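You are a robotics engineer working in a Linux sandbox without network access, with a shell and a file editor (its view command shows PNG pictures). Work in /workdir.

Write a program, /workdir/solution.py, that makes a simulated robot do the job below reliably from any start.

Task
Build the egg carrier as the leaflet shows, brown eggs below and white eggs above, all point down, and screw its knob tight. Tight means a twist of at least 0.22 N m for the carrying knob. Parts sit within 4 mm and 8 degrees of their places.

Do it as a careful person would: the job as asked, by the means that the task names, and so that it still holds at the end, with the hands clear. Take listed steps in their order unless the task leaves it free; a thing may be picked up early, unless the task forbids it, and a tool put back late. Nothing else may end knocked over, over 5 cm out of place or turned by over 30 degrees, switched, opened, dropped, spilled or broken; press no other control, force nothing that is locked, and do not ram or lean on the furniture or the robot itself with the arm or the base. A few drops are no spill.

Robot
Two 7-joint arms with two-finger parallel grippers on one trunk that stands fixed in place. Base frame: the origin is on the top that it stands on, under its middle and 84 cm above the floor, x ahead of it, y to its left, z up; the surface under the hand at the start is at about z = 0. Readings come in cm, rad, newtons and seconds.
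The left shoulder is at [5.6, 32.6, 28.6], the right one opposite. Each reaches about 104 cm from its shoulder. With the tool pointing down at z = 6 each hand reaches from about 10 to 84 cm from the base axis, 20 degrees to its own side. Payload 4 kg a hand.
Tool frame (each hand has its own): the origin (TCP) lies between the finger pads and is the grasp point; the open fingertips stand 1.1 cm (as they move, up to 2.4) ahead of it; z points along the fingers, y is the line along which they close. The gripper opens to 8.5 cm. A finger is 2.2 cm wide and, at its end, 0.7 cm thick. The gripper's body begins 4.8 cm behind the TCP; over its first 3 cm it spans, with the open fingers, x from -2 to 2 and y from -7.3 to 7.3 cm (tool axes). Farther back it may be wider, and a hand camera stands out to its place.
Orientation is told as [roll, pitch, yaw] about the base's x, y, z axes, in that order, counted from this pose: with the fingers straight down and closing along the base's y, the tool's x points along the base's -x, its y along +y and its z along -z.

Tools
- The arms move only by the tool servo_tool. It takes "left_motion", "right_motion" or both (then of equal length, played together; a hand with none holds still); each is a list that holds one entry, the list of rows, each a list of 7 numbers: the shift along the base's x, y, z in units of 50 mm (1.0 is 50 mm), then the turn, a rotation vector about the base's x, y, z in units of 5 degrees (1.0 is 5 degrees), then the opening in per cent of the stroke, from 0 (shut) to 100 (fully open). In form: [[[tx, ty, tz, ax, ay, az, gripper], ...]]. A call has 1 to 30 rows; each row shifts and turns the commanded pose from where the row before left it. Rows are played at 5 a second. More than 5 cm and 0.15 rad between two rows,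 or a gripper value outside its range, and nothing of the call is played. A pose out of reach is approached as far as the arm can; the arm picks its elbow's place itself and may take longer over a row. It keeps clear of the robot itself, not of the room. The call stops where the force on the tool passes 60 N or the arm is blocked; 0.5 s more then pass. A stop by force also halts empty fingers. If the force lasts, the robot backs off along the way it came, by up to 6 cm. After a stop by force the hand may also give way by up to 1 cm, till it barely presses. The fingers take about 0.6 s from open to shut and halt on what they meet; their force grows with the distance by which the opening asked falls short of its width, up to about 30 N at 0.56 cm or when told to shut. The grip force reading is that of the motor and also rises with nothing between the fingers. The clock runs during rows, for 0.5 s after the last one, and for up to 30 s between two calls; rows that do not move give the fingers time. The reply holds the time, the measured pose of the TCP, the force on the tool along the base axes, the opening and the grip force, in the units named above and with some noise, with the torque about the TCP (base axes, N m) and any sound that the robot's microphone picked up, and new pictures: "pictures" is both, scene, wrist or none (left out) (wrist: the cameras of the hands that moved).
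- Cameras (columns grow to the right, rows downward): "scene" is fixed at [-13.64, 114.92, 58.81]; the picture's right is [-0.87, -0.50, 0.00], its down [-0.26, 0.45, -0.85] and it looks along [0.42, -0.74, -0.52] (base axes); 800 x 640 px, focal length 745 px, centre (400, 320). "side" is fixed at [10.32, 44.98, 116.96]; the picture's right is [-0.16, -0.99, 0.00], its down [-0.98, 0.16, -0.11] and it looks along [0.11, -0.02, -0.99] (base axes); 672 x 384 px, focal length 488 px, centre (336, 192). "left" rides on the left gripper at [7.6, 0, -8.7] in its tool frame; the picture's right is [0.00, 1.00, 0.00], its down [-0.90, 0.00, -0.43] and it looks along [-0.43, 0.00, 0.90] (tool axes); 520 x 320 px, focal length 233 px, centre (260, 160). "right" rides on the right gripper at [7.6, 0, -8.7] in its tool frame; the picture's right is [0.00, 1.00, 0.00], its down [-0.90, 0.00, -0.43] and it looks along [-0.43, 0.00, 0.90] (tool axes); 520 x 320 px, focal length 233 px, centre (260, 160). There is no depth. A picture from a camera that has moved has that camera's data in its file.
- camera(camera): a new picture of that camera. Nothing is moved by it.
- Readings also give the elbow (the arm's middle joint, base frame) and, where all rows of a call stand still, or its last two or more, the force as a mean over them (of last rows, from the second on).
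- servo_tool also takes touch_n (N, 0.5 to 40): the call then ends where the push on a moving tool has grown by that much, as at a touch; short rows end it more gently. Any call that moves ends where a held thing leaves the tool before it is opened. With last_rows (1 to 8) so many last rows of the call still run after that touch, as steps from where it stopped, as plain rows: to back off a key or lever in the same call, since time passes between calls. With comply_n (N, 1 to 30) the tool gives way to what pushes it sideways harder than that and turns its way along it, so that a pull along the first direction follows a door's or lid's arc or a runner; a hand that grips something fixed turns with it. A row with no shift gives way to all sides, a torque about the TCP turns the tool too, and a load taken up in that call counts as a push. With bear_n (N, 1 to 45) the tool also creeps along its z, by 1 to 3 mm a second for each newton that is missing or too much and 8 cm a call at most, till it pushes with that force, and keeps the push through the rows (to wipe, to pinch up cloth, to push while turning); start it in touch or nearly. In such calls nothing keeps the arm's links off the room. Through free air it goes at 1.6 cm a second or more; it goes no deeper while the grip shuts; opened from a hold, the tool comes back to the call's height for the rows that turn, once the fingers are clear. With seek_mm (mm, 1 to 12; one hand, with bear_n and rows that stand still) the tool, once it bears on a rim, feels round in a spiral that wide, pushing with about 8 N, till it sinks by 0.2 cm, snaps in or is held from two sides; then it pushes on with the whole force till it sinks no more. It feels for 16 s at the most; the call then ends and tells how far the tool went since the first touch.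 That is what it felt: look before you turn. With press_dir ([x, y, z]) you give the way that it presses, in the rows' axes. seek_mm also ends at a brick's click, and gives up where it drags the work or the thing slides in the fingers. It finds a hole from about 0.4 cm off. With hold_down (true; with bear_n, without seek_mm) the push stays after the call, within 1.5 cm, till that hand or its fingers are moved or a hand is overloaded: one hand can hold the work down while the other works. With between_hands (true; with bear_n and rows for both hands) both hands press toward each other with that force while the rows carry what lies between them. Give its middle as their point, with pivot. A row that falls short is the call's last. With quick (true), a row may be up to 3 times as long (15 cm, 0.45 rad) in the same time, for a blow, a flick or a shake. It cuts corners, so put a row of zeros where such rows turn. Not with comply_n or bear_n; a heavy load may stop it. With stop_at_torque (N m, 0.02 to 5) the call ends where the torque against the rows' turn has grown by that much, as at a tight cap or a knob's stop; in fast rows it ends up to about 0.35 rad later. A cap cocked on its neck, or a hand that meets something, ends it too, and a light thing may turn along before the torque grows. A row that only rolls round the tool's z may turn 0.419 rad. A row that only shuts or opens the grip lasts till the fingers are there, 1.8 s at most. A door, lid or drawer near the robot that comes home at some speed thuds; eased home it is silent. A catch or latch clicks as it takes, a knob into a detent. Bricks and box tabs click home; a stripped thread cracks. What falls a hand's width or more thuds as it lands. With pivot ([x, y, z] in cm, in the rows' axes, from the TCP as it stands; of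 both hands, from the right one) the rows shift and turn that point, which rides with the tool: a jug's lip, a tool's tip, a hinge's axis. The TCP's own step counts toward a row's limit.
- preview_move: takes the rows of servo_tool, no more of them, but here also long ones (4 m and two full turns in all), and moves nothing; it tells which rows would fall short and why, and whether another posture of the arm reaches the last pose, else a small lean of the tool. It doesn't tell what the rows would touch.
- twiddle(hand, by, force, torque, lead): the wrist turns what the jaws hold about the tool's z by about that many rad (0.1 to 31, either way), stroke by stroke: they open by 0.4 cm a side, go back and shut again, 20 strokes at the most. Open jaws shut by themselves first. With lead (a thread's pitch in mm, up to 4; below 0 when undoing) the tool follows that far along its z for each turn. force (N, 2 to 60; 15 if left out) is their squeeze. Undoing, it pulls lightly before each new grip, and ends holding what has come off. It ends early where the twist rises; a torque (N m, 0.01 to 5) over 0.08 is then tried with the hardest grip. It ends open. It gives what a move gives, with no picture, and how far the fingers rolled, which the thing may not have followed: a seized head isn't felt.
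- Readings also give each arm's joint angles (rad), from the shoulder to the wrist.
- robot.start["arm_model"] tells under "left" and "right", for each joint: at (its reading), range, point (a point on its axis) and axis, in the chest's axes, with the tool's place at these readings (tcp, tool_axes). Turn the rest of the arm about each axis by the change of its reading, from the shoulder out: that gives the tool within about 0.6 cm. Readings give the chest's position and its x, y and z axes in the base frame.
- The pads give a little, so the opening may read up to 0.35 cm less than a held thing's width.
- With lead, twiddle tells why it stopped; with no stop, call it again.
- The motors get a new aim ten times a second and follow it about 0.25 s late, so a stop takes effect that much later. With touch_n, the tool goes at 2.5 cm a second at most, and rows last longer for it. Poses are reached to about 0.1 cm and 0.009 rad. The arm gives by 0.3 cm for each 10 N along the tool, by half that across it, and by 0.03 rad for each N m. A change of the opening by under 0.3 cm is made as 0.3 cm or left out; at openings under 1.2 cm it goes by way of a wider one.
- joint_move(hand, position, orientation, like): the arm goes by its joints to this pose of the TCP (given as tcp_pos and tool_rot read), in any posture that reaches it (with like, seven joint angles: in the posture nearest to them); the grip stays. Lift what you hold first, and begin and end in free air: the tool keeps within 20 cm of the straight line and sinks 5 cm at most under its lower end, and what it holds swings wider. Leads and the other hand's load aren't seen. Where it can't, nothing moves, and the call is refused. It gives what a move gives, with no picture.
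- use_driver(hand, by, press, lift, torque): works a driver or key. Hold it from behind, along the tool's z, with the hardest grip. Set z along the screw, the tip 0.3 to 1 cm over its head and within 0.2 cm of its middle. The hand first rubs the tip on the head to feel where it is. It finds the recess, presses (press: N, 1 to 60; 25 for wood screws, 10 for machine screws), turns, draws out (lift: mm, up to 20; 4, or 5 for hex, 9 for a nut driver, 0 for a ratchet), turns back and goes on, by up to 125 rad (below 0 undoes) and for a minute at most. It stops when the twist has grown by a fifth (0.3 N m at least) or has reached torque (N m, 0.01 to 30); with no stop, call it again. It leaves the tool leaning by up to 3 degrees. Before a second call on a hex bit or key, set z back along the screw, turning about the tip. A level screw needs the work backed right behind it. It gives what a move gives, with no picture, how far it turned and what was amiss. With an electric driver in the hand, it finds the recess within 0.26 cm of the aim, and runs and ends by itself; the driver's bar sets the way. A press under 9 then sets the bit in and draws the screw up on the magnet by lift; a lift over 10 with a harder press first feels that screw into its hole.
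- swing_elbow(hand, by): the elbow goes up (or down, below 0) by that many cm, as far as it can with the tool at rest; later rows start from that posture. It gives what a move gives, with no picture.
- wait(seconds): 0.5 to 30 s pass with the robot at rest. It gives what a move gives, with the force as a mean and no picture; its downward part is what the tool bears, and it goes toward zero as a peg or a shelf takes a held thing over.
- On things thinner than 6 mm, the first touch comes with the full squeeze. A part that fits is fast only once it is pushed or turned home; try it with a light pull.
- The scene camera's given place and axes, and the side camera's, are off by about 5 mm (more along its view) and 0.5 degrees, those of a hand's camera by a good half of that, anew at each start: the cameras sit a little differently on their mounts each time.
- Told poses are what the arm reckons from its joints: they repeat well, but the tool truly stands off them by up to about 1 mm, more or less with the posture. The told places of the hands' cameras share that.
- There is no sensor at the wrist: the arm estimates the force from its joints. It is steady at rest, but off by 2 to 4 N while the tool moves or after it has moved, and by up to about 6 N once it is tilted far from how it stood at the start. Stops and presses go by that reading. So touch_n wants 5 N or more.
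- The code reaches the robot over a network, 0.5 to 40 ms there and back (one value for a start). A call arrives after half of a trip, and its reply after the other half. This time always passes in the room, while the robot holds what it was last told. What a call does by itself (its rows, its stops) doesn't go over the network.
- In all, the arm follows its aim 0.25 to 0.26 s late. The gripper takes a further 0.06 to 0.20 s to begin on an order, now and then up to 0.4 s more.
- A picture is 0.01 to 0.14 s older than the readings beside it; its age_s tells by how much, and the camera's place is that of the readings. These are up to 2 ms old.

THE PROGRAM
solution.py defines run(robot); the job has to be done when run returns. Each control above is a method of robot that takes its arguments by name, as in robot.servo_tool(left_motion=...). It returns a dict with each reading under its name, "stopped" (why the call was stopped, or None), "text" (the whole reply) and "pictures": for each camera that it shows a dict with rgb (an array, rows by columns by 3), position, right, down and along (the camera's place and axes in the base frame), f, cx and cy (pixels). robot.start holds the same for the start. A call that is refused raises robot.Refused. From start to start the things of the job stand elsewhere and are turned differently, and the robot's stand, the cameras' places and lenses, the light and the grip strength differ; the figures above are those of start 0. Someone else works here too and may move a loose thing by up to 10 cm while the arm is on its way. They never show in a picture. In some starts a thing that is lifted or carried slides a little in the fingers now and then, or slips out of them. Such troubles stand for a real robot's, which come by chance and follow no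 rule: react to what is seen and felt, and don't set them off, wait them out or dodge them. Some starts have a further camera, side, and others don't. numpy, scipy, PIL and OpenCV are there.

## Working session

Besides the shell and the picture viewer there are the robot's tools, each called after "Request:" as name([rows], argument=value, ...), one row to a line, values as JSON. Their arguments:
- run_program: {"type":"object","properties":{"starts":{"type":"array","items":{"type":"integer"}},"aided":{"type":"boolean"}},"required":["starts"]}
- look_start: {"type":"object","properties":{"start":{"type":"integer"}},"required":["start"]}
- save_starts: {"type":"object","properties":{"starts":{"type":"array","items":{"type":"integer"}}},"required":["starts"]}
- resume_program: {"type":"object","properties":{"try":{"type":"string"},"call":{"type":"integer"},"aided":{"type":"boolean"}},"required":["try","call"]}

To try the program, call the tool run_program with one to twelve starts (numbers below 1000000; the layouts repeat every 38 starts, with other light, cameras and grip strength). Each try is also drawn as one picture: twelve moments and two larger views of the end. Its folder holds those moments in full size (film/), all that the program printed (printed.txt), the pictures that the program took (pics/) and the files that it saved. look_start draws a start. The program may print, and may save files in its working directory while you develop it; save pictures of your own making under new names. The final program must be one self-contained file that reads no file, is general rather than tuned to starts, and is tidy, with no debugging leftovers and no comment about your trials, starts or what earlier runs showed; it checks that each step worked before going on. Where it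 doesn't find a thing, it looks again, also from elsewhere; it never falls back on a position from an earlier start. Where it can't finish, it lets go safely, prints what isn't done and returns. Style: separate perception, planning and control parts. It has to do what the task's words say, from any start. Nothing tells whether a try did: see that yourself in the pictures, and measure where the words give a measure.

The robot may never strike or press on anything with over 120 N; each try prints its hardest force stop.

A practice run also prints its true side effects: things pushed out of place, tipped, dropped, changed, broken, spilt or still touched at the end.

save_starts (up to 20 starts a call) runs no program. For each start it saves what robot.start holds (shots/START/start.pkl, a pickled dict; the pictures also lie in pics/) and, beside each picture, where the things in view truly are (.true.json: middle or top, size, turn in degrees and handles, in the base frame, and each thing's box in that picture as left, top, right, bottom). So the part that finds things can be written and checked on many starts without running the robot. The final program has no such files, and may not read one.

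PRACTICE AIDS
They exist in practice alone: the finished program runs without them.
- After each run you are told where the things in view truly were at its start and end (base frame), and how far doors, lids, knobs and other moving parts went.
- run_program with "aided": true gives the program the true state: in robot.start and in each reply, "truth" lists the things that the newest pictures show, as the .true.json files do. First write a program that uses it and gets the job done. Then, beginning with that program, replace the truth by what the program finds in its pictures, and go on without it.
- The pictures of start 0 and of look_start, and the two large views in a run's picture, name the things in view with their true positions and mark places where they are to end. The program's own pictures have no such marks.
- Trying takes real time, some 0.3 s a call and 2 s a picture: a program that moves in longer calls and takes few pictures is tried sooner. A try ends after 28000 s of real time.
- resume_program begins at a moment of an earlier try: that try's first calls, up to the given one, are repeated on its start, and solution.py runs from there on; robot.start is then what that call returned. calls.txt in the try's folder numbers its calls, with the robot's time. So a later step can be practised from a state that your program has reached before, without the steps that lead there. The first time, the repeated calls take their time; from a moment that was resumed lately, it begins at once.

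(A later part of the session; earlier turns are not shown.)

Request:
run_program(starts=[38,76], aided=true)

```text
start 38: the program ran to its end; ended at 41 s after 41 calls; force stops 0; side effects: none; picture: runs/011_start38/film.png
truly, at the start (base frame, cm): short spacer middle [15.6, 43.9, 1.0], turned -92.0 degrees; egg plate middle [38.5, 16.5, 2.5], turned -90.0 degrees; brown egg middle [24.0, 76.8, 4.6], turned -90.0 degrees; brown egg middle [9.3, 72.6, 2.3], turned 95.0 degrees; brown egg middle [24.0, 64.8, 4.6], turned -90.0 degrees; brown egg middle [30.0, 76.8, 4.6], turned -90.0 degrees; brown egg middle [30.0, 70.8, 4.6], turned -90.0 degrees; brown egg middle [30.0, 64.8, 4.6], turned -90.0 degrees; long spacer middle [36.3, 58.5, 3.5], turned -176.0 degrees; egg plate middle [26.5, -6.7, 2.5], turned 63.0 degrees; white egg middle [36.0, 76.8, 4.6], turned -90.0 degrees; white egg middle [46.4, 51.1, 4.2], turned -175.0 degrees; white egg middle [36.0, 64.8, 4.6], turned -90.0 degrees; white egg middle [42.0, 76.8, 4.6], turned -90.0 degrees; white egg middle [42.0, 70.8, 4.6], turned -90.0 degrees; white egg middle [37.8, 50.8, 4.2], turned -20.0 degrees
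truly, at the end (base frame, cm): short spacer middle [15.6, 43.9, 1.0], turned -92.0 degrees; egg plate middle [38.5, 16.5, 2.5], turned -90.0 degrees; brown egg middle [24.0, 76.8, 4.6], turned -90.0 degrees; brown egg middle [9.3, 72.6, 2.3], turned 95.0 degrees; brown egg middle [24.0, 64.8, 4.6], turned -90.0 degrees; brown egg middle [30.0, 76.8, 4.6], turned -90.0 degrees; brown egg middle [30.0, 70.8, 4.6], turned -90.0 degrees; brown egg middle [30.0, 64.8, 4.6], turned -90.0 degrees; long spacer middle [36.3, 58.5, 3.5], turned -176.0 degrees; egg plate middle [26.5, -6.7, 2.5], turned 63.0 degrees; white egg middle [36.0, 76.8, 4.6], turned -90.0 degrees; white egg middle [46.4, 51.1, 4.2], turned -175.0 degrees; white egg middle [36.0, 64.8, 4.6], turned -90.0 degrees; white egg middle [42.0, 76.8, 4.6], turned -90.0 degrees; white egg middle [42.0, 70.8, 4.6], turned -90.0 degrees; white egg middle [37.8, 50.8, 4.2], turned -20.0 degrees
ed: the jaws are shut, and hold nothing
t angles: [-0.808, 0.031, -0.082, 2.084, 0.0, 1.028, -1.628]
left_elbow: [6.51, 34.32, 70.59]
right_tcp_pos: [28.0, -36.03, 29.98]
right_tool_rot: [-0.002, -0.003, 0.002]
right_force: [1.9, 0.9, 0.2]
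right_mean force: [1.85, 0.94, 0.2]
right_torque: [0.03, 0.11, 0.45]
right_gripper_width: 8.52
right_gripper_force: 0.0
right_joint angles: [1.382, -0.552, 0.909, 2.073, 0.433, 1.442, 2.532]
right_elbow: [2.7, -54.4, 64.69]
chest position: [0.02, -0.01, 28.58]
chest axes: [[1.0, 0.0, 0.0], [0.0, 1.0, 0.0], [0.0, 0.0, 1.0]]
fingers rolled: 0.0
strokes: 0
stopped: the jaws are shut, and hold nothing
twiddle    t=38.2 p=[27.05 51.5  23.39] err=[0. 0. 0.] [0. 0. 0.] F=[-0.5, -0.5, -0.1] T=[-0.06, -0.04, 0.15] w=0.0 g=35.9 stop=the jaws are shut, and hold nothing
       fingers rolled: 0.0 | strokes: 0 | stopped: the jaws are shut, and hold nothing
 angles: [-0.808, 0.031, -0.082, 2.084, 0.0, 1.028, -1.628]
left_elbow: [6.51, 34.32, 70.59]
right_tcp_pos: [28.0, -36.03, 29.98]
right_tool_rot: [-0.002, -0.003, 0.002]
right_force: [1.9, 0.9, 0.2]
right_mean force: [1.85, 0.93, 0.22]
right_torque: [0.03, 0.11, 0.45]
right_gripper_width: 8.52
right_gripper_force: 0.0
right_joint angles: [1.382, -0.552, 0.909, 2.073, 0.433, 1.442, 2.532]
right_elbow: [2.7, -54.4, 64.69]
chest position: [0.02, -0.01, 28.58]
chest axes: [[1.0, 0.0, 0.0], [0.0, 1.0, 0.0], [0.0, 0.0, 1.0]]
fingers rolled: 0.0
strokes: 0
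stopped: the jaws are shut, and hold nothing
twiddle    t=40.2 p=[27.05 51.5  23.39] err=[0. 0. 0.] [0. 0. 0.] F=[-0.5, -0.6, -0.2] T=[-0.06, -0.02, 0.15] w=0.0 g=36.6 stop=the jaws are shut, and hold nothing
       fingers rolled: 0.0 | strokes: 0 | stopped: the jaws are shut, and hold nothing
 angles: [-0.808, 0.031, -0.082, 2.084, 0.0, 1.028, -1.628]
left_elbow: [6.51, 34.32, 70.59]
right_tcp_pos: [28.0, -36.03, 29.98]
right_tool_rot: [-0.002, -0.003, 0.002]
right_force: [1.9, 0.9, 0.2]
right_mean force: [1.86, 0.91, 0.22]
right_torque: [0.03, 0.11, 0.46]
right_gripper_width: 8.52
right_gripper_force: 0.1
right_joint angles: [1.382, -0.552, 0.909, 2.073, 0.433, 1.442, 2.532]
right_elbow: [2.7, -54.4, 64.69]
chest position: [0.02, -0.01, 28.58]
chest axes: [[1.0, 0.0, 0.0], [0.0, 1.0, 0.0], [0.0, 0.0, 1.0]]
fingers rolled: 0.0
strokes: 0
stopped: the jaws are shut, and hold nothing
go         t=41.2 p=[26.99 51.48 27.38] err=[-0.06 -0.02 -0.01] [ 0.001 -0.001  0.   ] F=[-0.9, -0.5, -0.4] T=[-0.16, -0.07, -0.03] w=0.0 g=35.4 stop=None

start 76: the program ran to its end; ended at 83 s after 50 calls; force stops 0; side effects: carrier knob is still touched; picture: runs/011_start76/film.png
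truly, at the start (base frame, cm): short spacer middle [15.6, 43.9, 1.0], turned -92.0 degrees; egg plate middle [38.5, 16.5, 2.5], turned -90.0 degrees; brown egg middle [24.0, 76.8, 4.6], turned -90.0 degrees; brown egg middle [9.3, 72.6, 2.3], turned 95.0 degrees; brown egg middle [24.0, 64.8, 4.6], turned -90.0 degrees; brown egg middle [30.0, 76.8, 4.6], turned -90.0 degrees; brown egg middle [30.0, 70.8, 4.6], turned -90.0 degrees; brown egg middle [30.0, 64.8, 4.6], turned -90.0 degrees; long spacer middle [36.3, 58.5, 3.5], turned -176.0 degrees; egg plate middle [26.5, -6.7, 2.5], turned 63.0 degrees; white egg middle [36.0, 76.8, 4.6], turned -90.0 degrees; white egg middle [46.4, 51.1, 4.2], turned -175.0 degrees; white egg middle [36.0, 64.8, 4.6], turned -90.0 degrees; white egg middle [42.0, 76.8, 4.6], turned -90.0 degrees; white egg middle [42.0, 70.8, 4.6], turned -90.0 degrees; white egg middle [37.8, 50.8, 4.2], turned -20.0 degrees
truly, at the end (base frame, cm): short spacer middle [15.6, 43.9, 1.0], turned -92.0 degrees; egg plate middle [38.5, 16.5, 2.5], turned -90.0 degrees; brown egg middle [24.0, 76.8, 4.6], turned -90.0 degrees; brown egg middle [9.3, 72.6, 2.3], turned 95.0 degrees; brown egg middle [24.0, 64.8, 4.6], turned -90.0 degrees; brown egg middle [30.0, 76.8, 4.6], turned -90.0 degrees; brown egg middle [30.0, 70.8, 4.6], turned -90.0 degrees; brown egg middle [30.0, 64.8, 4.6], turned -90.0 degrees; long spacer middle [36.3, 58.5, 3.5], turned -176.0 degrees; egg plate middle [26.5, -6.7, 2.5], turned 63.0 degrees; white egg middle [36.0, 76.8, 4.6], turned -90.0 degrees; white egg middle [46.4, 51.1, 4.2], turned -175.0 degrees; white egg middle [36.0, 64.8, 4.6], turned -90.0 degrees; white egg middle [42.0, 76.8, 4.6], turned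 -90.0 degrees; white egg middle [42.0, 70.8, 4.6], turned -90.0 degrees; white egg middle [37.8, 50.8, 4.2], turned -20.0 degrees
2 -0.001  2.355] F=[-1.8, 0.2, -1.1] T=[0.0, -0.19, 0.17] w=4.52 g=0.1 stop=None
grip 0.00  t=50.4 p=[27.01 51.54 24.08] err=[0.02 0.04 0.01] [0. 0. 0.] F=[-2.6, 0.7, -0.6] T=[0.06, -0.38, 0.23] w=3.53 g=42.7 stop=None
roll       t=54.4 p=[27.05 51.57 24.03] err=[ 0.06  0.07 -0.04] [ 0.001  0.005 -2.354] F=[-1.5, 1.7, 3.8] T=[-0.12, -0.24, 0.02] w=3.53 g=42.8 stop=None
grip 4.50  t=56.0 p=[27.05 51.58 24.03] err=[0.   0.01 0.  ] [-0.001 -0.001 -0.002] F=[-1.7, 0.9, -0.3] T=[-0.17, -0.23, 0.02] w=4.49 g=0.0 stop=None
back       t=58.9 p=[26.98 51.51 23.76] err=[-0.07 -0.06 -0.27] [ 0.    -0.007  2.354] F=[-1.6, -0.4, -1.2] T=[0.16, -0.36, 0.17] w=4.49 g=0.1 stop=None
grip 0.00  t=60.1 p=[26.99 51.55 23.77] err=[0.01 0.04 0.01] [ 0.     0.    -0.002] F=[-1.6, -0.3, -0.5] T=[-0.01, -0.32, 0.2] w=3.56 g=42.7 stop=None
roll       t=64.1 p=[27.01 51.56 23.72] err=[ 0.03  0.05 -0.04] [-0.001  0.002 -2.357] F=[-0.2, 1.1, 6.3] T=[-0.17, 0.05, -0.02] w=3.56 g=42.9 stop=None
grip 4.50  t=66.1 p=[27.01 51.56 23.72] err=[0. 0. 0.] [-0.     0.    -0.001] F=[-0.4, 0.9, -0.5] T=[-0.1, -0.06, -0.05] w=4.49 g=0.0 stop=None
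back       t=69.1 p=[26.96 51.5  23.43] err=[-0.05 -0.06 -0.29] [ 0.005 -0.003  2.357] F=[-1.2, 1.0, 0.0] T=[-0.1, -0.13, -0.05] w=4.49 g=0.1 stop=None
grip 0.00  t=70.2 p=[26.98 51.55 23.45] err=[0.02 0.05 0.02] [ 0.001 -0.001 -0.   ] F=[-1.0, 3.0, -0.1] T=[-0.18, -0.16, -0.06] w=3.53 g=42.6 stop=None
roll       t=75.4 p=[27.04 51.56 23.42] err=[ 0.08  0.06 -0.01] [-0.002  0.008 -2.355] F=[-0.9, 3.7, 6.3] T=[-0.25, 0.07, 0.06] w=3.53 g=43.4 stop=None
grip 4.50  t=77.2 p=[27.05 51.56 23.42] err=[0.01 0.   0.  ] [ 0.     0.    -0.002] F=[-1.0, 2.0, -0.5] T=[-0.18, -0.01, 0.04] w=4.52 g=0.1 stop=None
back       t=80.2 p=[26.98 51.5  23.14] err=[-0.06 -0.06 -0.28] [-0.003 -0.007  2.351] F=[-0.2, 0.6, -0.2] T=[-0.15, 0.09, 0.05] w=4.52 g=0.1 stop=None
grip 0.00  t=81.3 p=[26.98 51.55 23.14] err=[0.   0.05 0.  ] [0.    0.    0.002] F=[-0.5, 1.8, 0.4] T=[-0.12, -0.03, 0.09] w=3.56 g=43.3 stop=None
pull       t=82.7 p=[26.98 51.55 23.14] err=[ 0.    0.05 -0.5 ] [0.    0.    0.002] F=[-0.3, 0.7, 0.2] T=[-0.15, 0.01, 0.1] w=3.56 g=43.1 stop=stopped in row 4 (left hand): the force on the tool changed by as much as was asked; the commanded pose now lies on the row's line, as far along as the tool got
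       stopped in row 4 (left hand): the force on the tool changed by as much as was asked; the commanded pose now lies on the row's line, as far along as the tool got
```

```bash
cd /workdir; for d in $(ls -d runs/* | tail -2); do echo $d; grep -vE "^jm|^go|^best|^route|^heading|^ +stopped|^(left|right)_|^chest|^time_s" $d/printed.txt | sed 's/stop=None//; s/the force on the tool changed.*//' | cut -c1-420; done
```

```text
runs/011_start38
     JM 1.5 [0.11, -0.08, -0.02, -0.16, 0.01, 0.24, 0.01] 10.5 dq 0.05
     JM 3.1 [0.47, -0.89, 0.98, 0.78, 0.4, -0.07, 0.24] 40.6 dq 0.0
     JM 7.4 [0.26, -0.45, -0.29, 0.57, 0.63, 0.36, 0.4] 29.9 dq 0.04
     JM 3.2 [0.48, -0.1, -1.01, 0.2, -0.52, -0.6, -0.06] 39.6 dq 0.03
     JM 2.3 [0.26, 0.51, -0.09, 0.13, 0.57, -0.42, -0.26] 12.5 dq 0.02
grip 5.05  t=14.0 p=[23.68 13.04 12.41] err=[-0.02  -0.02  -0.011] [ 0.005 -0.001 -0.003] F=[0.5, 1.0, -0.9] T=[-0.18, 0.13, 0.2] w=5.04 g=0.0 
grip 0.00  t=17.6 p=[23.67 13.11  5.4 ] err=[-0.03   0.05  -0.021] [ 0.001 -0.002 -0.003] F=[2.0, -0.1, -0.4] T=[-0.04, 0.21, 0.24] w=0.0 g=36.5 
     JM 2.2 [-0.47, -0.39, 0.32, -0.29, -0.39, 0.49, 0.2] 23.3 dq 0.02
     JM 2.1 [-0.35, -0.13, 0.57, -0.13, -0.11, 0.23, -0.06] 21.9 dq 0.07
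     JM 1.3 [0.07, 0.11, 0.11, 0.09, -0.01, -0.2, -0.1] 6.3 dq 0.09
enter      t=30.0 p=[27.05 51.51 23.39] err=[0.05  0.01  0.369] [-0.004  0.001 -0.002] F=[-1.0, -0.6, 0.2] T=[-0.07, 0.0, 0.14] w=0.0 g=36.4 stop=stopped in row 17 (left hand): 
twiddle    t=32.1 p=[27.05 51.5  23.39] err=[0. 0. 0.] [0. 0. 0.] F=[-0.5, -0.6, -0.1] T=[-0.05, -0.01, 0.14] w=0.0 g=36.3 stop=the jaws are shut, and hold nothing
       fingers rolled: 0.0 | strokes: 0 | stopped: the jaws are shut, and hold nothing
nt angles: [-0.808, 0.031, -0.082, 2.084, 0.0, 1.028, -1.628]
fingers rolled: 0.0
strokes: 0
stopped: the jaws are shut, and hold nothing
twiddle    t=34.1 p=[27.05 51.5  23.39] err=[0. 0. 0.] [0. 0. 0.] F=[-0.6, -0.5, -0.2] T=[-0.07, -0.01, 0.13] w=0.0 g=36.7 stop=the jaws are shut, and hold nothing
       fingers rolled: 0.0 | strokes: 0 | stopped: the jaws are shut, and hold nothing
t angles: [-0.808, 0.031, -0.082, 2.084, 0.0, 1.028, -1.628]
fingers rolled: 0.0
strokes: 0
stopped: the jaws are shut, and hold nothing
twiddle    t=36.2 p=[27.05 51.5  23.39] err=[0. 0. 0.] [0. 0. 0.] F=[-0.5, -0.6, -0.2] T=[-0.05, -0.03, 0.15] w=0.0 g=36.2 stop=the jaws are shut, and hold nothing
       fingers rolled: 0.0 | strokes: 0 | stopped: the jaws are shut, and hold nothing
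t angles: [-0.808, 0.031, -0.082, 2.084, 0.0, 1.028, -1.628]
fingers rolled: 0.0
strokes: 0
stopped: the jaws are shut, and hold nothing
twiddle    t=38.2 p=[27.05 51.5  23.39] err=[0. 0. 0.] [0. 0. 0.] F=[-0.5, -0.5, -0.1] T=[-0.06, -0.04, 0.15] w=0.0 g=35.9 stop=the jaws are shut, and hold nothing
       fingers rolled: 0.0 | strokes: 0 | stopped: the jaws are shut, and hold nothing
 angles: [-0.808, 0.031, -0.082, 2.084, 0.0, 1.028, -1.628]
fingers rolled: 0.0
strokes: 0
stopped: the jaws are shut, and hold nothing
twiddle    t=40.2 p=[27.05 51.5  23.39] err=[0. 0. 0.] [0. 0. 0.] F=[-0.5, -0.6, -0.2] T=[-0.06, -0.02, 0.15] w=0.0 g=36.6 stop=the jaws are shut, and hold nothing
       fingers rolled: 0.0 | strokes: 0 | stopped: the jaws are shut, and hold nothing
 angles: [-0.808, 0.031, -0.082, 2.084, 0.0, 1.028, -1.628]
fingers rolled: 0.0
strokes: 0
stopped: the jaws are shut, and hold nothing
runs/011_start76
     JM 1.3 [0.1, -0.08, 0.02, -0.11, 0.02, 0.18, 0.01] 7.8 dq 0.06
     JM 3.0 [0.5, -0.85, 0.94, 0.82, 0.39, -0.15, 0.22] 38.4 dq 0.0
     JM 6.0 [-0.06, -0.09, 0.08, -0.19, 0.01, 0.29, 0.12] 10.4 dq 0.01
     JM 2.7 [0.28, 0.08, -0.83, 0.57, 0.01, -0.65, 0.23] 33.3 dq 0.01
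     JM 2.1 [0.23, 0.45, -0.18, 0.23, 0.52, -0.44, -0.04] 14.2 dq 0.05
grip 5.05  t=12.0 p=[23.7  13.04 12.38] err=[ 0.    -0.02  -0.041] [-0.002  0.001 -0.002] F=[-2.0, 2.0, 0.8] T=[-0.21, -0.44, 0.19] w=5.05 g=0.1 
grip 0.00  t=15.4 p=[23.7  13.08  5.41] err=[ 0.     0.02  -0.011] [-0.002  0.001 -0.002] F=[-0.9, -0.3, 1.0] T=[0.06, -0.1, 0.19] w=3.53 g=42.9 
     JM 2.9 [-0.52, -0.56, -0.21, -0.39, -0.65, 0.66, 0.09] 18.5 dq 0.0
     JM 3.6 [-0.33, 0.17, 1.11, 0.06, 0.19, -0.12, -0.11] 40.7 dq 0.14
enter      t=26.8 p=[27.04 51.52 25.01] err=[0.04  0.02  1.989] [ 0.002  0.003 -0.002] F=[-1.6, 0.3, 3.2] T=[0.03, -0.19, 0.08] w=3.53 g=43.0 stop=stopped in row 7 (left hand): 
roll       t=33.3 p=[26.81 51.35 24.34] err=[-0.23 -0.17 -0.67] [-0.013 -0.002 -2.359] F=[-4.1, -4.1, 3.1] T=[-0.1, -0.1, -0.01] w=3.53 g=42.9 
grip 4.50  t=34.9 p=[26.79 51.33 24.33] err=[-0.02 -0.02 -0.01] [ 0.001 -0.001 -0.001] F=[-0.5, -0.2, -0.2] T=[0.04, -0.14, -0.02] w=4.49 g=0.1 
back       t=37.8 p=[26.97 51.56 24.33] err=[ 0.16  0.21 -0.01] [0.005 0.001 2.368] F=[-1.1, 1.5, -1.3] T=[-0.21, -0.12, 0.08] w=4.49 g=0.0 
grip 0.00  t=39.5 p=[27.01 51.57 24.34] err=[0.04 0.01 0.01] [-0.001  0.003 -0.003] F=[-1.2, 1.1, -1.0] T=[-0.04, -0.13, 0.11] w=3.6 g=42.7 
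roll       t=44.7 p=[27.03 51.54 24.3 ] err=[ 0.06 -0.02 -0.03] [ 0.004  0.006 -2.36 ] F=[-1.5, 1.2, 4.7] T=[0.01, -0.37, 0.14] w=3.6 g=42.5 
grip 4.50  t=46.3 p=[27.03 51.54 24.3 ] err=[0. 0. 0.] [0. 0. 0.] F=[-2.0, -0.2, 0.4] T=[0.06, -0.44, 0.12] w=4.52 g=0.1 
back       t=49.2 p=[26.99 51.5  24.07] err=[-0.04 -0.04 -0.23] [-0.002 -0.001  2.355] F=[-1.8, 0.2, -1.1] T=[0.0, -0.19, 0.17] w=4.52 g=0.1 
grip 0.00  t=50.4 p=[27.01 51.54 24.08] err=[0.02 0.04 0.01] [0. 0. 0.] F=[-2.6, 0.7, -0.6] T=[0.06, -0.38, 0.23] w=3.53 g=42.7 
roll       t=54.4 p=[27.05 51.57 24.03] err=[ 0.06  0.07 -0.04] [ 0.001  0.005 -2.354] F=[-1.5, 1.7, 3.8] T=[-0.12, -0.24, 0.02] w=3.53 g=42.8 
grip 4.50  t=56.0 p=[27.05 51.58 24.03] err=[0.   0.01 0.  ] [-0.001 -0.001 -0.002] F=[-1.7, 0.9, -0.3] T=[-0.17, -0.23, 0.02] w=4.49 g=0.0 
back       t=58.9 p=[26.98 51.51 23.76] err=[-0.07 -0.06 -0.27] [ 0.    -0.007  2.354] F=[-1.6, -0.4, -1.2] T=[0.16, -0.36, 0.17] w=4.49 g=0.1 
grip 0.00  t=60.1 p=[26.99 51.55 23.77] err=[0.01 0.04 0.01] [ 0.     0.    -0.002] F=[-1.6, -0.3, -0.5] T=[-0.01, -0.32, 0.2] w=3.56 g=42.7 
roll       t=64.1 p=[27.01 51.56 23.72] err=[ 0.03  0.05 -0.04] [-0.001  0.002 -2.357] F=[-0.2, 1.1, 6.3] T=[-0.17, 0.05, -0.02] w=3.56 g=42.9 
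grip 4.50  t=66.1 p=[27.01 51.56 23.72] err=[0. 0. 0.] [-0.     0.    -0.001] F=[-0.4, 0.9, -0.5] T=[-0.1, -0.06, -0.05] w=4.49 g=0.0 
back       t=69.1 p=[26.96 51.5  23.43] err=[-0.05 -0.06 -0.29] [ 0.005 -0.003  2.357] F=[-1.2, 1.0, 0.0] T=[-0.1, -0.13, -0.05] w=4.49 g=0.1 
grip 0.00  t=70.2 p=[26.98 51.55 23.45] err=[0.02 0.05 0.02] [ 0.001 -0.001 -0.   ] F=[-1.0, 3.0, -0.1] T=[-0.18, -0.16, -0.06] w=3.53 g=42.6 
roll       t=75.4 p=[27.04 51.56 23.42] err=[ 0.08  0.06 -0.01] [-0.002  0.008 -2.355] F=[-0.9, 3.7, 6.3] T=[-0.25, 0.07, 0.06] w=3.53 g=43.4 
grip 4.50  t=77.2 p=[27.05 51.56 23.42] err=[0.01 0.   0.  ] [ 0.     0.    -0.002] F=[-1.0, 2.0, -0.5] T=[-0.18, -0.01, 0.04] w=4.52 g=0.1 
back       t=80.2 p=[26.98 51.5  23.14] err=[-0.06 -0.06 -0.28] [-0.003 -0.007  2.351] F=[-0.2, 0.6, -0.2] T=[-0.15, 0.09, 0.05] w=4.52 g=0.1 
grip 0.00  t=81.3 p=[26.98 51.55 23.14] err=[0.   0.05 0.  ] [0.    0.    0.002] F=[-0.5, 1.8, 0.4] T=[-0.12, -0.03, 0.09] w=3.56 g=43.3 
pull       t=82.7 p=[26.98 51.55 23.14] err=[ 0.    0.05 -0.5 ] [0.    0.    0.002] F=[-0.3, 0.7, 0.2] T=[-0.15, 0.01, 0.1] w=3.56 g=43.1 stop=stopped in row 4 (left hand): 
```

```bash
cd /workdir && ls -la . src exp runs && cat mk.sh && cat src/a_head.py src/b_parts.py
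```

```text
.:
total 132
drwxr-xr-x 10 agent agent  4096 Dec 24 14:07 .
drwxr-xr-x 22 root  root   4096 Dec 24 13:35 ..
drwxr-xr-x  2 agent agent  4096 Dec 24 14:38 __pycache__
-rw-r--r--  1 agent agent  1837 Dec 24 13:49 base_x.py
drwxr-xr-x  2 agent agent  4096 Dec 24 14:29 exp
-rw-r--r--  1 agent agent  1671 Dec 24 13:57 kin_t.py
-rw-r--r--  1 agent agent  4300 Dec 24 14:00 meas.py
-rw-r--r--  1 agent agent  2872 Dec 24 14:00 meas1.py
-rw-r--r--  1 agent agent  3069 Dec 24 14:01 meas2.py
-rwxr-xr-x  1 agent agent   209 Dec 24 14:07 mk.sh
-rw-r--r--  1 agent agent  1006 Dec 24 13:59 ov_t.py
drwxr-xr-x  2 agent agent  4096 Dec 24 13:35 pics
-rw-r--r--  1 agent agent   840 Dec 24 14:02 room2.py
-rw-r--r--  1 agent agent  1469 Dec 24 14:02 room3.py
-rw-r--r--  1 agent agent  1258 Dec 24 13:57 room_t.py
drwxr-xr-x 14 agent agent  4096 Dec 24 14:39 runs
drwxr-xr-x 41 agent agent  4096 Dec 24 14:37 shots
-rw-r--r--  1 agent agent 37220 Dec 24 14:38 solution.py
drwxr-xr-x  2 agent agent  4096 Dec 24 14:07 src
drwxr-xr-x  3 agent agent  4096 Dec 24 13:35 start0
-rw-r--r--  1 agent agent  1796 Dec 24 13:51 tl.py
-rw-r--r--  1 agent agent   316 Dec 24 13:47 tools_truth.py
drwxr-xr-x  2 agent agent  4096 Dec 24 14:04 view

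exp:
total 44
drwxr-xr-x  2 agent agent 4096 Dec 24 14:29 .
drwxr-xr-x 10 agent agent 4096 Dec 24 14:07 ..
-rw-r--r--  1 agent agent 1545 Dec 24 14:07 arm.py
-rw-r--r--  1 agent agent 6649 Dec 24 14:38 common.py
-rw-r--r--  1 agent agent  478 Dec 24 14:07 e1.py
-rw-r--r--  1 agent agent 1844 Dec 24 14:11 e2.py
-rw-r--r--  1 agent agent  533 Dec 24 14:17 e3.py
-rw-r--r--  1 agent agent 1302 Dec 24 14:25 e4.py
-rw-r--r--  1 agent agent 2907 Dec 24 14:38 e5.py
-rw-r--r--  1 agent agent 1305 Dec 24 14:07 fake.py

runs:
total 56
drwxr-xr-x 14 agent agent 4096 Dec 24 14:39 .
drwxr-xr-x 10 agent agent 4096 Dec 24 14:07 ..
drwxr-xr-x  4 agent agent 4096 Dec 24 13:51 003_start0
drwxr-xr-x  4 agent agent 4096 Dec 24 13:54 004_start0
drwxr-xr-x  4 agent agent 4096 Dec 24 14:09 005_start0
drwxr-xr-x  4 agent agent 4096 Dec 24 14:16 006_start0
drwxr-xr-x  4 agent agent 4096 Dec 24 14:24 007_start0
drwxr-xr-x  4 agent agent 4096 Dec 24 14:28 008_start0
drwxr-xr-x  4 agent agent 4096 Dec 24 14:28 008_start4
drwxr-xr-x  4 agent agent 4096 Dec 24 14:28 008_start6
drwxr-xr-x  4 agent agent 4096 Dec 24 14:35 009_start0
drwxr-xr-x  4 agent agent 4096 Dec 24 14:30 009_start38
drwxr-xr-x  4 agent agent 4096 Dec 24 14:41 011_start38
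drwxr-xr-x  4 agent agent 4096 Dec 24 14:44 011_start76

src:
total 44
drwxr-xr-x  2 agent agent 4096 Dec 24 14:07 .
drwxr-xr-x 10 agent agent 4096 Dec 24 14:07 ..
-rw-r--r--  1 agent agent 1911 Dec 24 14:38 a_head.py
-rw-r--r--  1 agent agent 9277 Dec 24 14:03 b_parts.py
-rw-r--r--  1 agent agent 8534 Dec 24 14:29 c_robot.py
-rw-r--r--  1 agent agent 6385 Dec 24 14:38 e_space.py
#!/bin/bash
# usage: mk.sh files... -> solution.py
out=/workdir/solution.py; : > $out
first=1
for f in "$@"; do [ $first = 1 ] || printf '\n\n' >> $out; first=0; cat $f >> $out; done
python -m py_compile $out
"""Builds the egg carrier of the leaflet with two arms and their hand cameras.

The file has five parts: models (parts, robot, kitchen), perception, planning,
control, and the job itself.  Lengths are in cm, in the robot's base frame.
"""
from dataclasses import dataclass, field, replace

import cv2
import numpy as np
from scipy.spatial.transform import Rotation

X, Y, UP = np.eye(3)
TOOL_DOWN = np.diag([-1.0, 1.0, -1.0])


def unit(v):
    v = np.asarray(v, float)
    return v / np.maximum(np.linalg.norm(v, axis=-1, keepdims=True), 1e-12)


def length(v):
    return np.sqrt((np.asarray(v, float) ** 2).sum(-1))


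def turn(rotvec):
    return Rotation.from_rotvec(rotvec).as_matrix()


def turn_between(a, b):
    """Rotation vector(s) that take the orientation a to the orientation b."""
    return Rotation.from_matrix(b @ np.swapaxes(a, -1, -2)).as_rotvec()


def spin(degrees):
    """Rotation(s) about the vertical."""
    return turn(np.multiply.outer(np.radians(degrees), UP))


def upright_to(axis):
    """The least rotation that takes the vertical to this axis."""
    normal = np.cross(UP, axis)
    if length(normal) < 1e-9:
        return np.eye(3) if axis[2] > 0 else turn(np.pi * X)
    return turn(unit(normal) * np.arctan2(length(normal), axis[2]))


def angle(a, b):
    """Angle between two directions, in degrees."""
    return np.degrees(np.arccos(np.clip((unit(a) * unit(b)).sum(-1), -1, 1)))


def tool_axes(heading, tilt):
    """Tool orientation(s): turned by heading about the vertical, and tilted about the
    closing line so that the camera sinks (tilt > 0) or rises (tilt < 0).  In degrees."""
    return spin(heading) @ turn(np.multiply.outer(-np.radians(tilt), Y)) @ TOOL_DOWN


def circle(radius, z=0.0, n=48, centre=(0.0, 0.0)):
    a = np.arange(n) * 2 * np.pi / n
    return np.stack([centre[0] + radius * np.cos(a), centre[1] + radius * np.sin(a), np.full(n, z)], 1)
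# =============================================================================
# Models: the parts and the kitchen
# =============================================================================

@dataclass(frozen=True, eq=False)
class Solid:
    """A box, drum or egg-like ellipsoid, with the berth that the robot gives it."""
    form: str
    p: np.ndarray
    half: tuple
    R: np.ndarray = field(default_factory=lambda: np.eye(3))
    berth: float = 0.0

    def distance(self, points):
        local, half = (points - self.p) @ self.R, np.array(self.half)
        if self.form == "egg":
            scaled = length(local / half)
            return scaled * (scaled - 1) / np.maximum(length(local / half ** 2), 1e-9)
        if self.form == "drum":
            out = np.stack([length(local[..., :2]) - half[0], np.abs(local[..., 2]) - half[2]], -1)
        else:
            out = np.abs(local) - half
        return length(np.maximum(out, 0)) + np.minimum(out.max(-1), 0)


def box(low, high, berth=0.0):
    low, high = np.array(low, float), np.array(high, float)
    return Solid("box", (low + high) / 2, tuple((high - low) / 2), berth=berth)


def bar(a, b, radius, berth=0.0):
    a, b = np.array(a, float), np.array(b, float)
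    return Solid("drum", (a + b) / 2, (radius, radius, length(b - a) / 2), upright_to(unit(b - a)), berth)


@dataclass(frozen=True)
class Shape:
    """A round part: stacked drums (radius, from, to) about its middle, and a ring of six holes."""
    height: float
    drums: tuple = ()
    bore: float = 0.0
    hole_ring: float = 0.0
    hole_radius: float = 0.0

    @property
    def radius(self):
        return max((drum[0] for drum in self.drums), default=EGG_RADIUS)


EGG_RADIUS, EGG_HALF, EGG_TAPER = 2.14, 2.85, 0.105
EGG_WAIST = 0.3                     # the widest ring lies this far above an egg's middle
POST_RADIUS, POST_TOP_RADIUS = 0.45, 0.3
SHAPES = {
    "brown egg": Shape(2 * EGG_HALF),
    "white egg": Shape(2 * EGG_HALF),
    "short spacer": Shape(2.0, ((1.0, -1.0, 1.0),), bore=0.5),
    "long spacer": Shape(4.2, ((1.0, -2.1, 2.1),), bore=0.5),
    "plate": Shape(2.2, ((7.8, -1.1, -0.75), (1.1, -0.75, 1.1)), 0.5, 5.3, 1.85),
    "lid": Shape(2.2, ((5.8, -1.1, -0.75), (1.1, -0.75, 1.1)), 0.5, 3.6, 0.8),
    "knob": Shape(3.6, ((0.95, -1.8, -0.2), (1.78, -0.2, 1.4), (1.3, 1.4, 1.8))),
    "stand": Shape(1.2, ((6.0, -0.6, 0.6), (POST_RADIUS, 0.6, 19.0))),
    "tray": Shape(2.0, hole_radius=1.8),
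}
TRAY_HALF = (12.2, 9.2, 1.0)
TRAY_HOLES = np.array([(x, y, 1.0) for x in (-9, -3, 3, 9) for y in (-6, 0, 6)], float)
TRAY_SEAT, PLATE_SEAT = 1.2, 1.1    # an egg's middle above the hole that it sits in
MAT_TOP = 1.4


@dataclass(eq=False)
class Part:
    """A thing of the job; the third column of R is its axis, up when it is the right way up."""
    kind: str
    p: np.ndarray
    R: np.ndarray = field(default_factory=lambda: np.eye(3))

    @property
    def shape(self):
        return SHAPES[self.kind]

    @property
    def axis(self):
        return self.R[:, 2]

    @property
    def lean(self):
        return angle(self.axis, UP)

    @property
    def is_egg(self):
        return self.kind.endswith("egg")

    @property
    def is_spacer(self):
        return self.kind.endswith("spacer")

    def at(self, local):
        return self.p + np.asarray(local, float) @ self.R.T

    def moved(self, p, R):
        """This part, given in the frame p, R, as seen from the base."""
        return Part(self.kind, p + R @ self.p, R @ self.R)

    def seen_from(self, p, R):
        return Part(self.kind, (self.p - p) @ R, R.T @ self.R)

    def holes(self):
        if self.kind == "tray":
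            return self.at(TRAY_HOLES)
        return self.at(circle(self.shape.hole_ring, self.shape.drums[0][2], 6))

    def solids(self, berth=0.0):
        if self.is_egg:
            return [Solid("egg", self.at(0.12 * UP), (EGG_RADIUS + 0.02,) * 2 + (EGG_HALF - 0.05,), self.R, berth)]
        if self.kind == "tray":
            return [Solid("box", self.p, TRAY_HALF, self.R, berth)]
        return [Solid("drum", self.at((a + b) / 2 * UP), (r, r, (b - a) / 2), self.R, berth)
                for r, a, b in self.shape.drums]

    def balls(self):
        """Balls (x, y, z, radius) that outline the part."""
        if self.is_egg:
            local = [(0, 0, 0.3, EGG_RADIUS), (0, 0, 1.0, 1.85), (0, 0, -0.6, 1.9), (0, 0, -1.35, 1.5)]
        else:
            local = [(x, y, z, 0.0) for r, a, b in self.shape.drums for z in np.linspace(a, b, 1 + round(b - a))
                     for x, y, _ in circle(r, n=max(8, round(5 * r)))]
            local += [(x, y, z, 0.3) for r, a, _ in self.shape.drums for ring in np.arange(2.0, r - 0.5, 1.6)
                      for x, y, z in circle(ring, a + 0.3, round(3.5 * ring))]
        local = np.array(local, float)
        return np.hstack([self.at(local[:, :3]), local[:, 3:]])


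class Kitchen:
    """The fixed furnishing round the mat.  The robot stands somewhere along the counter, so
    all of it is laid out from the place of the carrier's stand, which the cameras give."""

    def __init__(self, origin):
        self.origin = np.array([origin[0], origin[1], 0.0])
        self.mat = self._box((-9.0, -57.5, 0), (21.0, 29.5, MAT_TOP))
        self.counter = self._box((-35, -170, -10), (45, 31.5, 0))
        slope = turn(np.radians(28) * Y)
        self.leaflet = Solid("box", self.origin + (31.4, -19.8, 13.5), (0.5, 21.0, 15.6), slope, 0.15)
        self.pegs = [self._post(16.4, y, 0.35, 2.5, 0.15) for y in (-22.5, -16.5, -10.5)]
        self.clutter = [
            self._post(34.3, 11.8, 6.2, 17.5, 0.4),            # canister
            self._post(26.0, -52.0, 3.7, 24.0, 0.6),           # washing-up liquid
            self._post(33.0, -46.5, 4.8, 29.5, 0.6),           # spray bottle
            self._post(23.5, -65.0, 6.0, 16.5, 0.6),           # jug
            self._box((-8.5, -99, 0), (19.5, -71, 11.5), 0.6),  # pan
            self._box((20, -130, 0), (45, -68, 22), 1.0),      # colander and tubs
            self._box((30, -68, 0), (45, -50, 32), 1.0),       # bottles
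        ]
        self.walls = [
            self._box((13.7, -10.5, 46.5), (45, 46, 140), 1.2),   # shelf with the dish rack
            self._box((15.5, -115, 45.5), (45, -10, 140), 1.2),   # spice shelves
            self._box((28, -13, 36), (45, -7, 47), 1.0),          # shelf brackets
            self._box((44, -200, -10), (60, 200, 140), 1.5),      # back wall
            self._box((19.5, 44.5, -84), (45, 160, 140), 1.5),    # side wall
        ]

    def _box(self, low, high, berth=0.0):
        return box(self.origin + low, self.origin + high, berth)

    def _post(self, x, y, radius, height, berth):
        return bar(self.origin + (x, y, 0), self.origin + (x, y, height), radius, berth)

    def solids(self):
        return [self.mat, self.counter, self.leaflet] + self.pegs + self.clutter + self.walls

    def floor(self, p):
        """Height of the surface under these points."""
        inside = (np.abs(np.asarray(p)[..., :2] - self.mat.p[:2]) < self.mat.half[:2]).all(-1)
        return np.where(inside, MAT_TOP, 0.0)


class Obstacles:
    """Distances to a set of solids."""

    def __init__(self, solids):
        self.solids = list(solids)
        middles = np.array([s.p for s in self.solids]).reshape(-1, 3)
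        spans = np.array([np.abs(s.R) @ s.half + s.berth for s in self.solids]).reshape(-1, 3)
        self.low, self.high = middles - spans, middles + spans

    def clearance(self, centres, radii, limit=3.0):
        """The least gap, up to the limit, of each of n groups of balls (n, m, 3)."""
        gaps = np.full(len(centres), limit)
        if not len(centres):
            return gaps
        reach = np.broadcast_to(radii, centres.shape[1:2]) + limit
        low, high = (centres - reach[:, None]).min(1), (centres + reach[:, None]).max(1)
        near = ((low[:, None] < self.high) & (high[:, None] > self.low)).all(2)
        for k in np.flatnonzero(near.any(0)):
            rows, solid = near[:, k], self.solids[k]
            gaps[rows] = np.minimum(gaps[rows], (solid.distance(centres[rows]) - radii).min(1) - solid.berth)
        return gaps

    def hide(self, points, eye):
        """Which of the points cannot be seen from the eye."""
        hidden = np.zeros(len(points), bool)
        if not len(points):
            return hidden
        way, far = unit(eye - points), length(eye - points)
        low, high = np.minimum(points.min(0), eye), np.maximum(points.max(0), eye)
        for k in np.flatnonzero(((low < self.high) & (high > self.low)).all(1)):
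            solid = self.solids[k]
            offset, size = solid.p - points, length(solid.half) if solid.form != "egg" else EGG_HALF
            along = (offset * way).sum(1)
            rows = np.flatnonzero(~hidden & (length(offset) ** 2 - along ** 2 < size ** 2) & (along > -size))
            if not len(rows):
                continue
            t = np.maximum(along[rows] - size, 0.12)
            for _ in range(10):
                gap = solid.distance(points[rows] + t[:, None] * way[rows])
                t = t + np.maximum(gap, 0)
            hidden[rows] = (gap < 0.06) & (t < far[rows] - 2.5)
        return hidden
```

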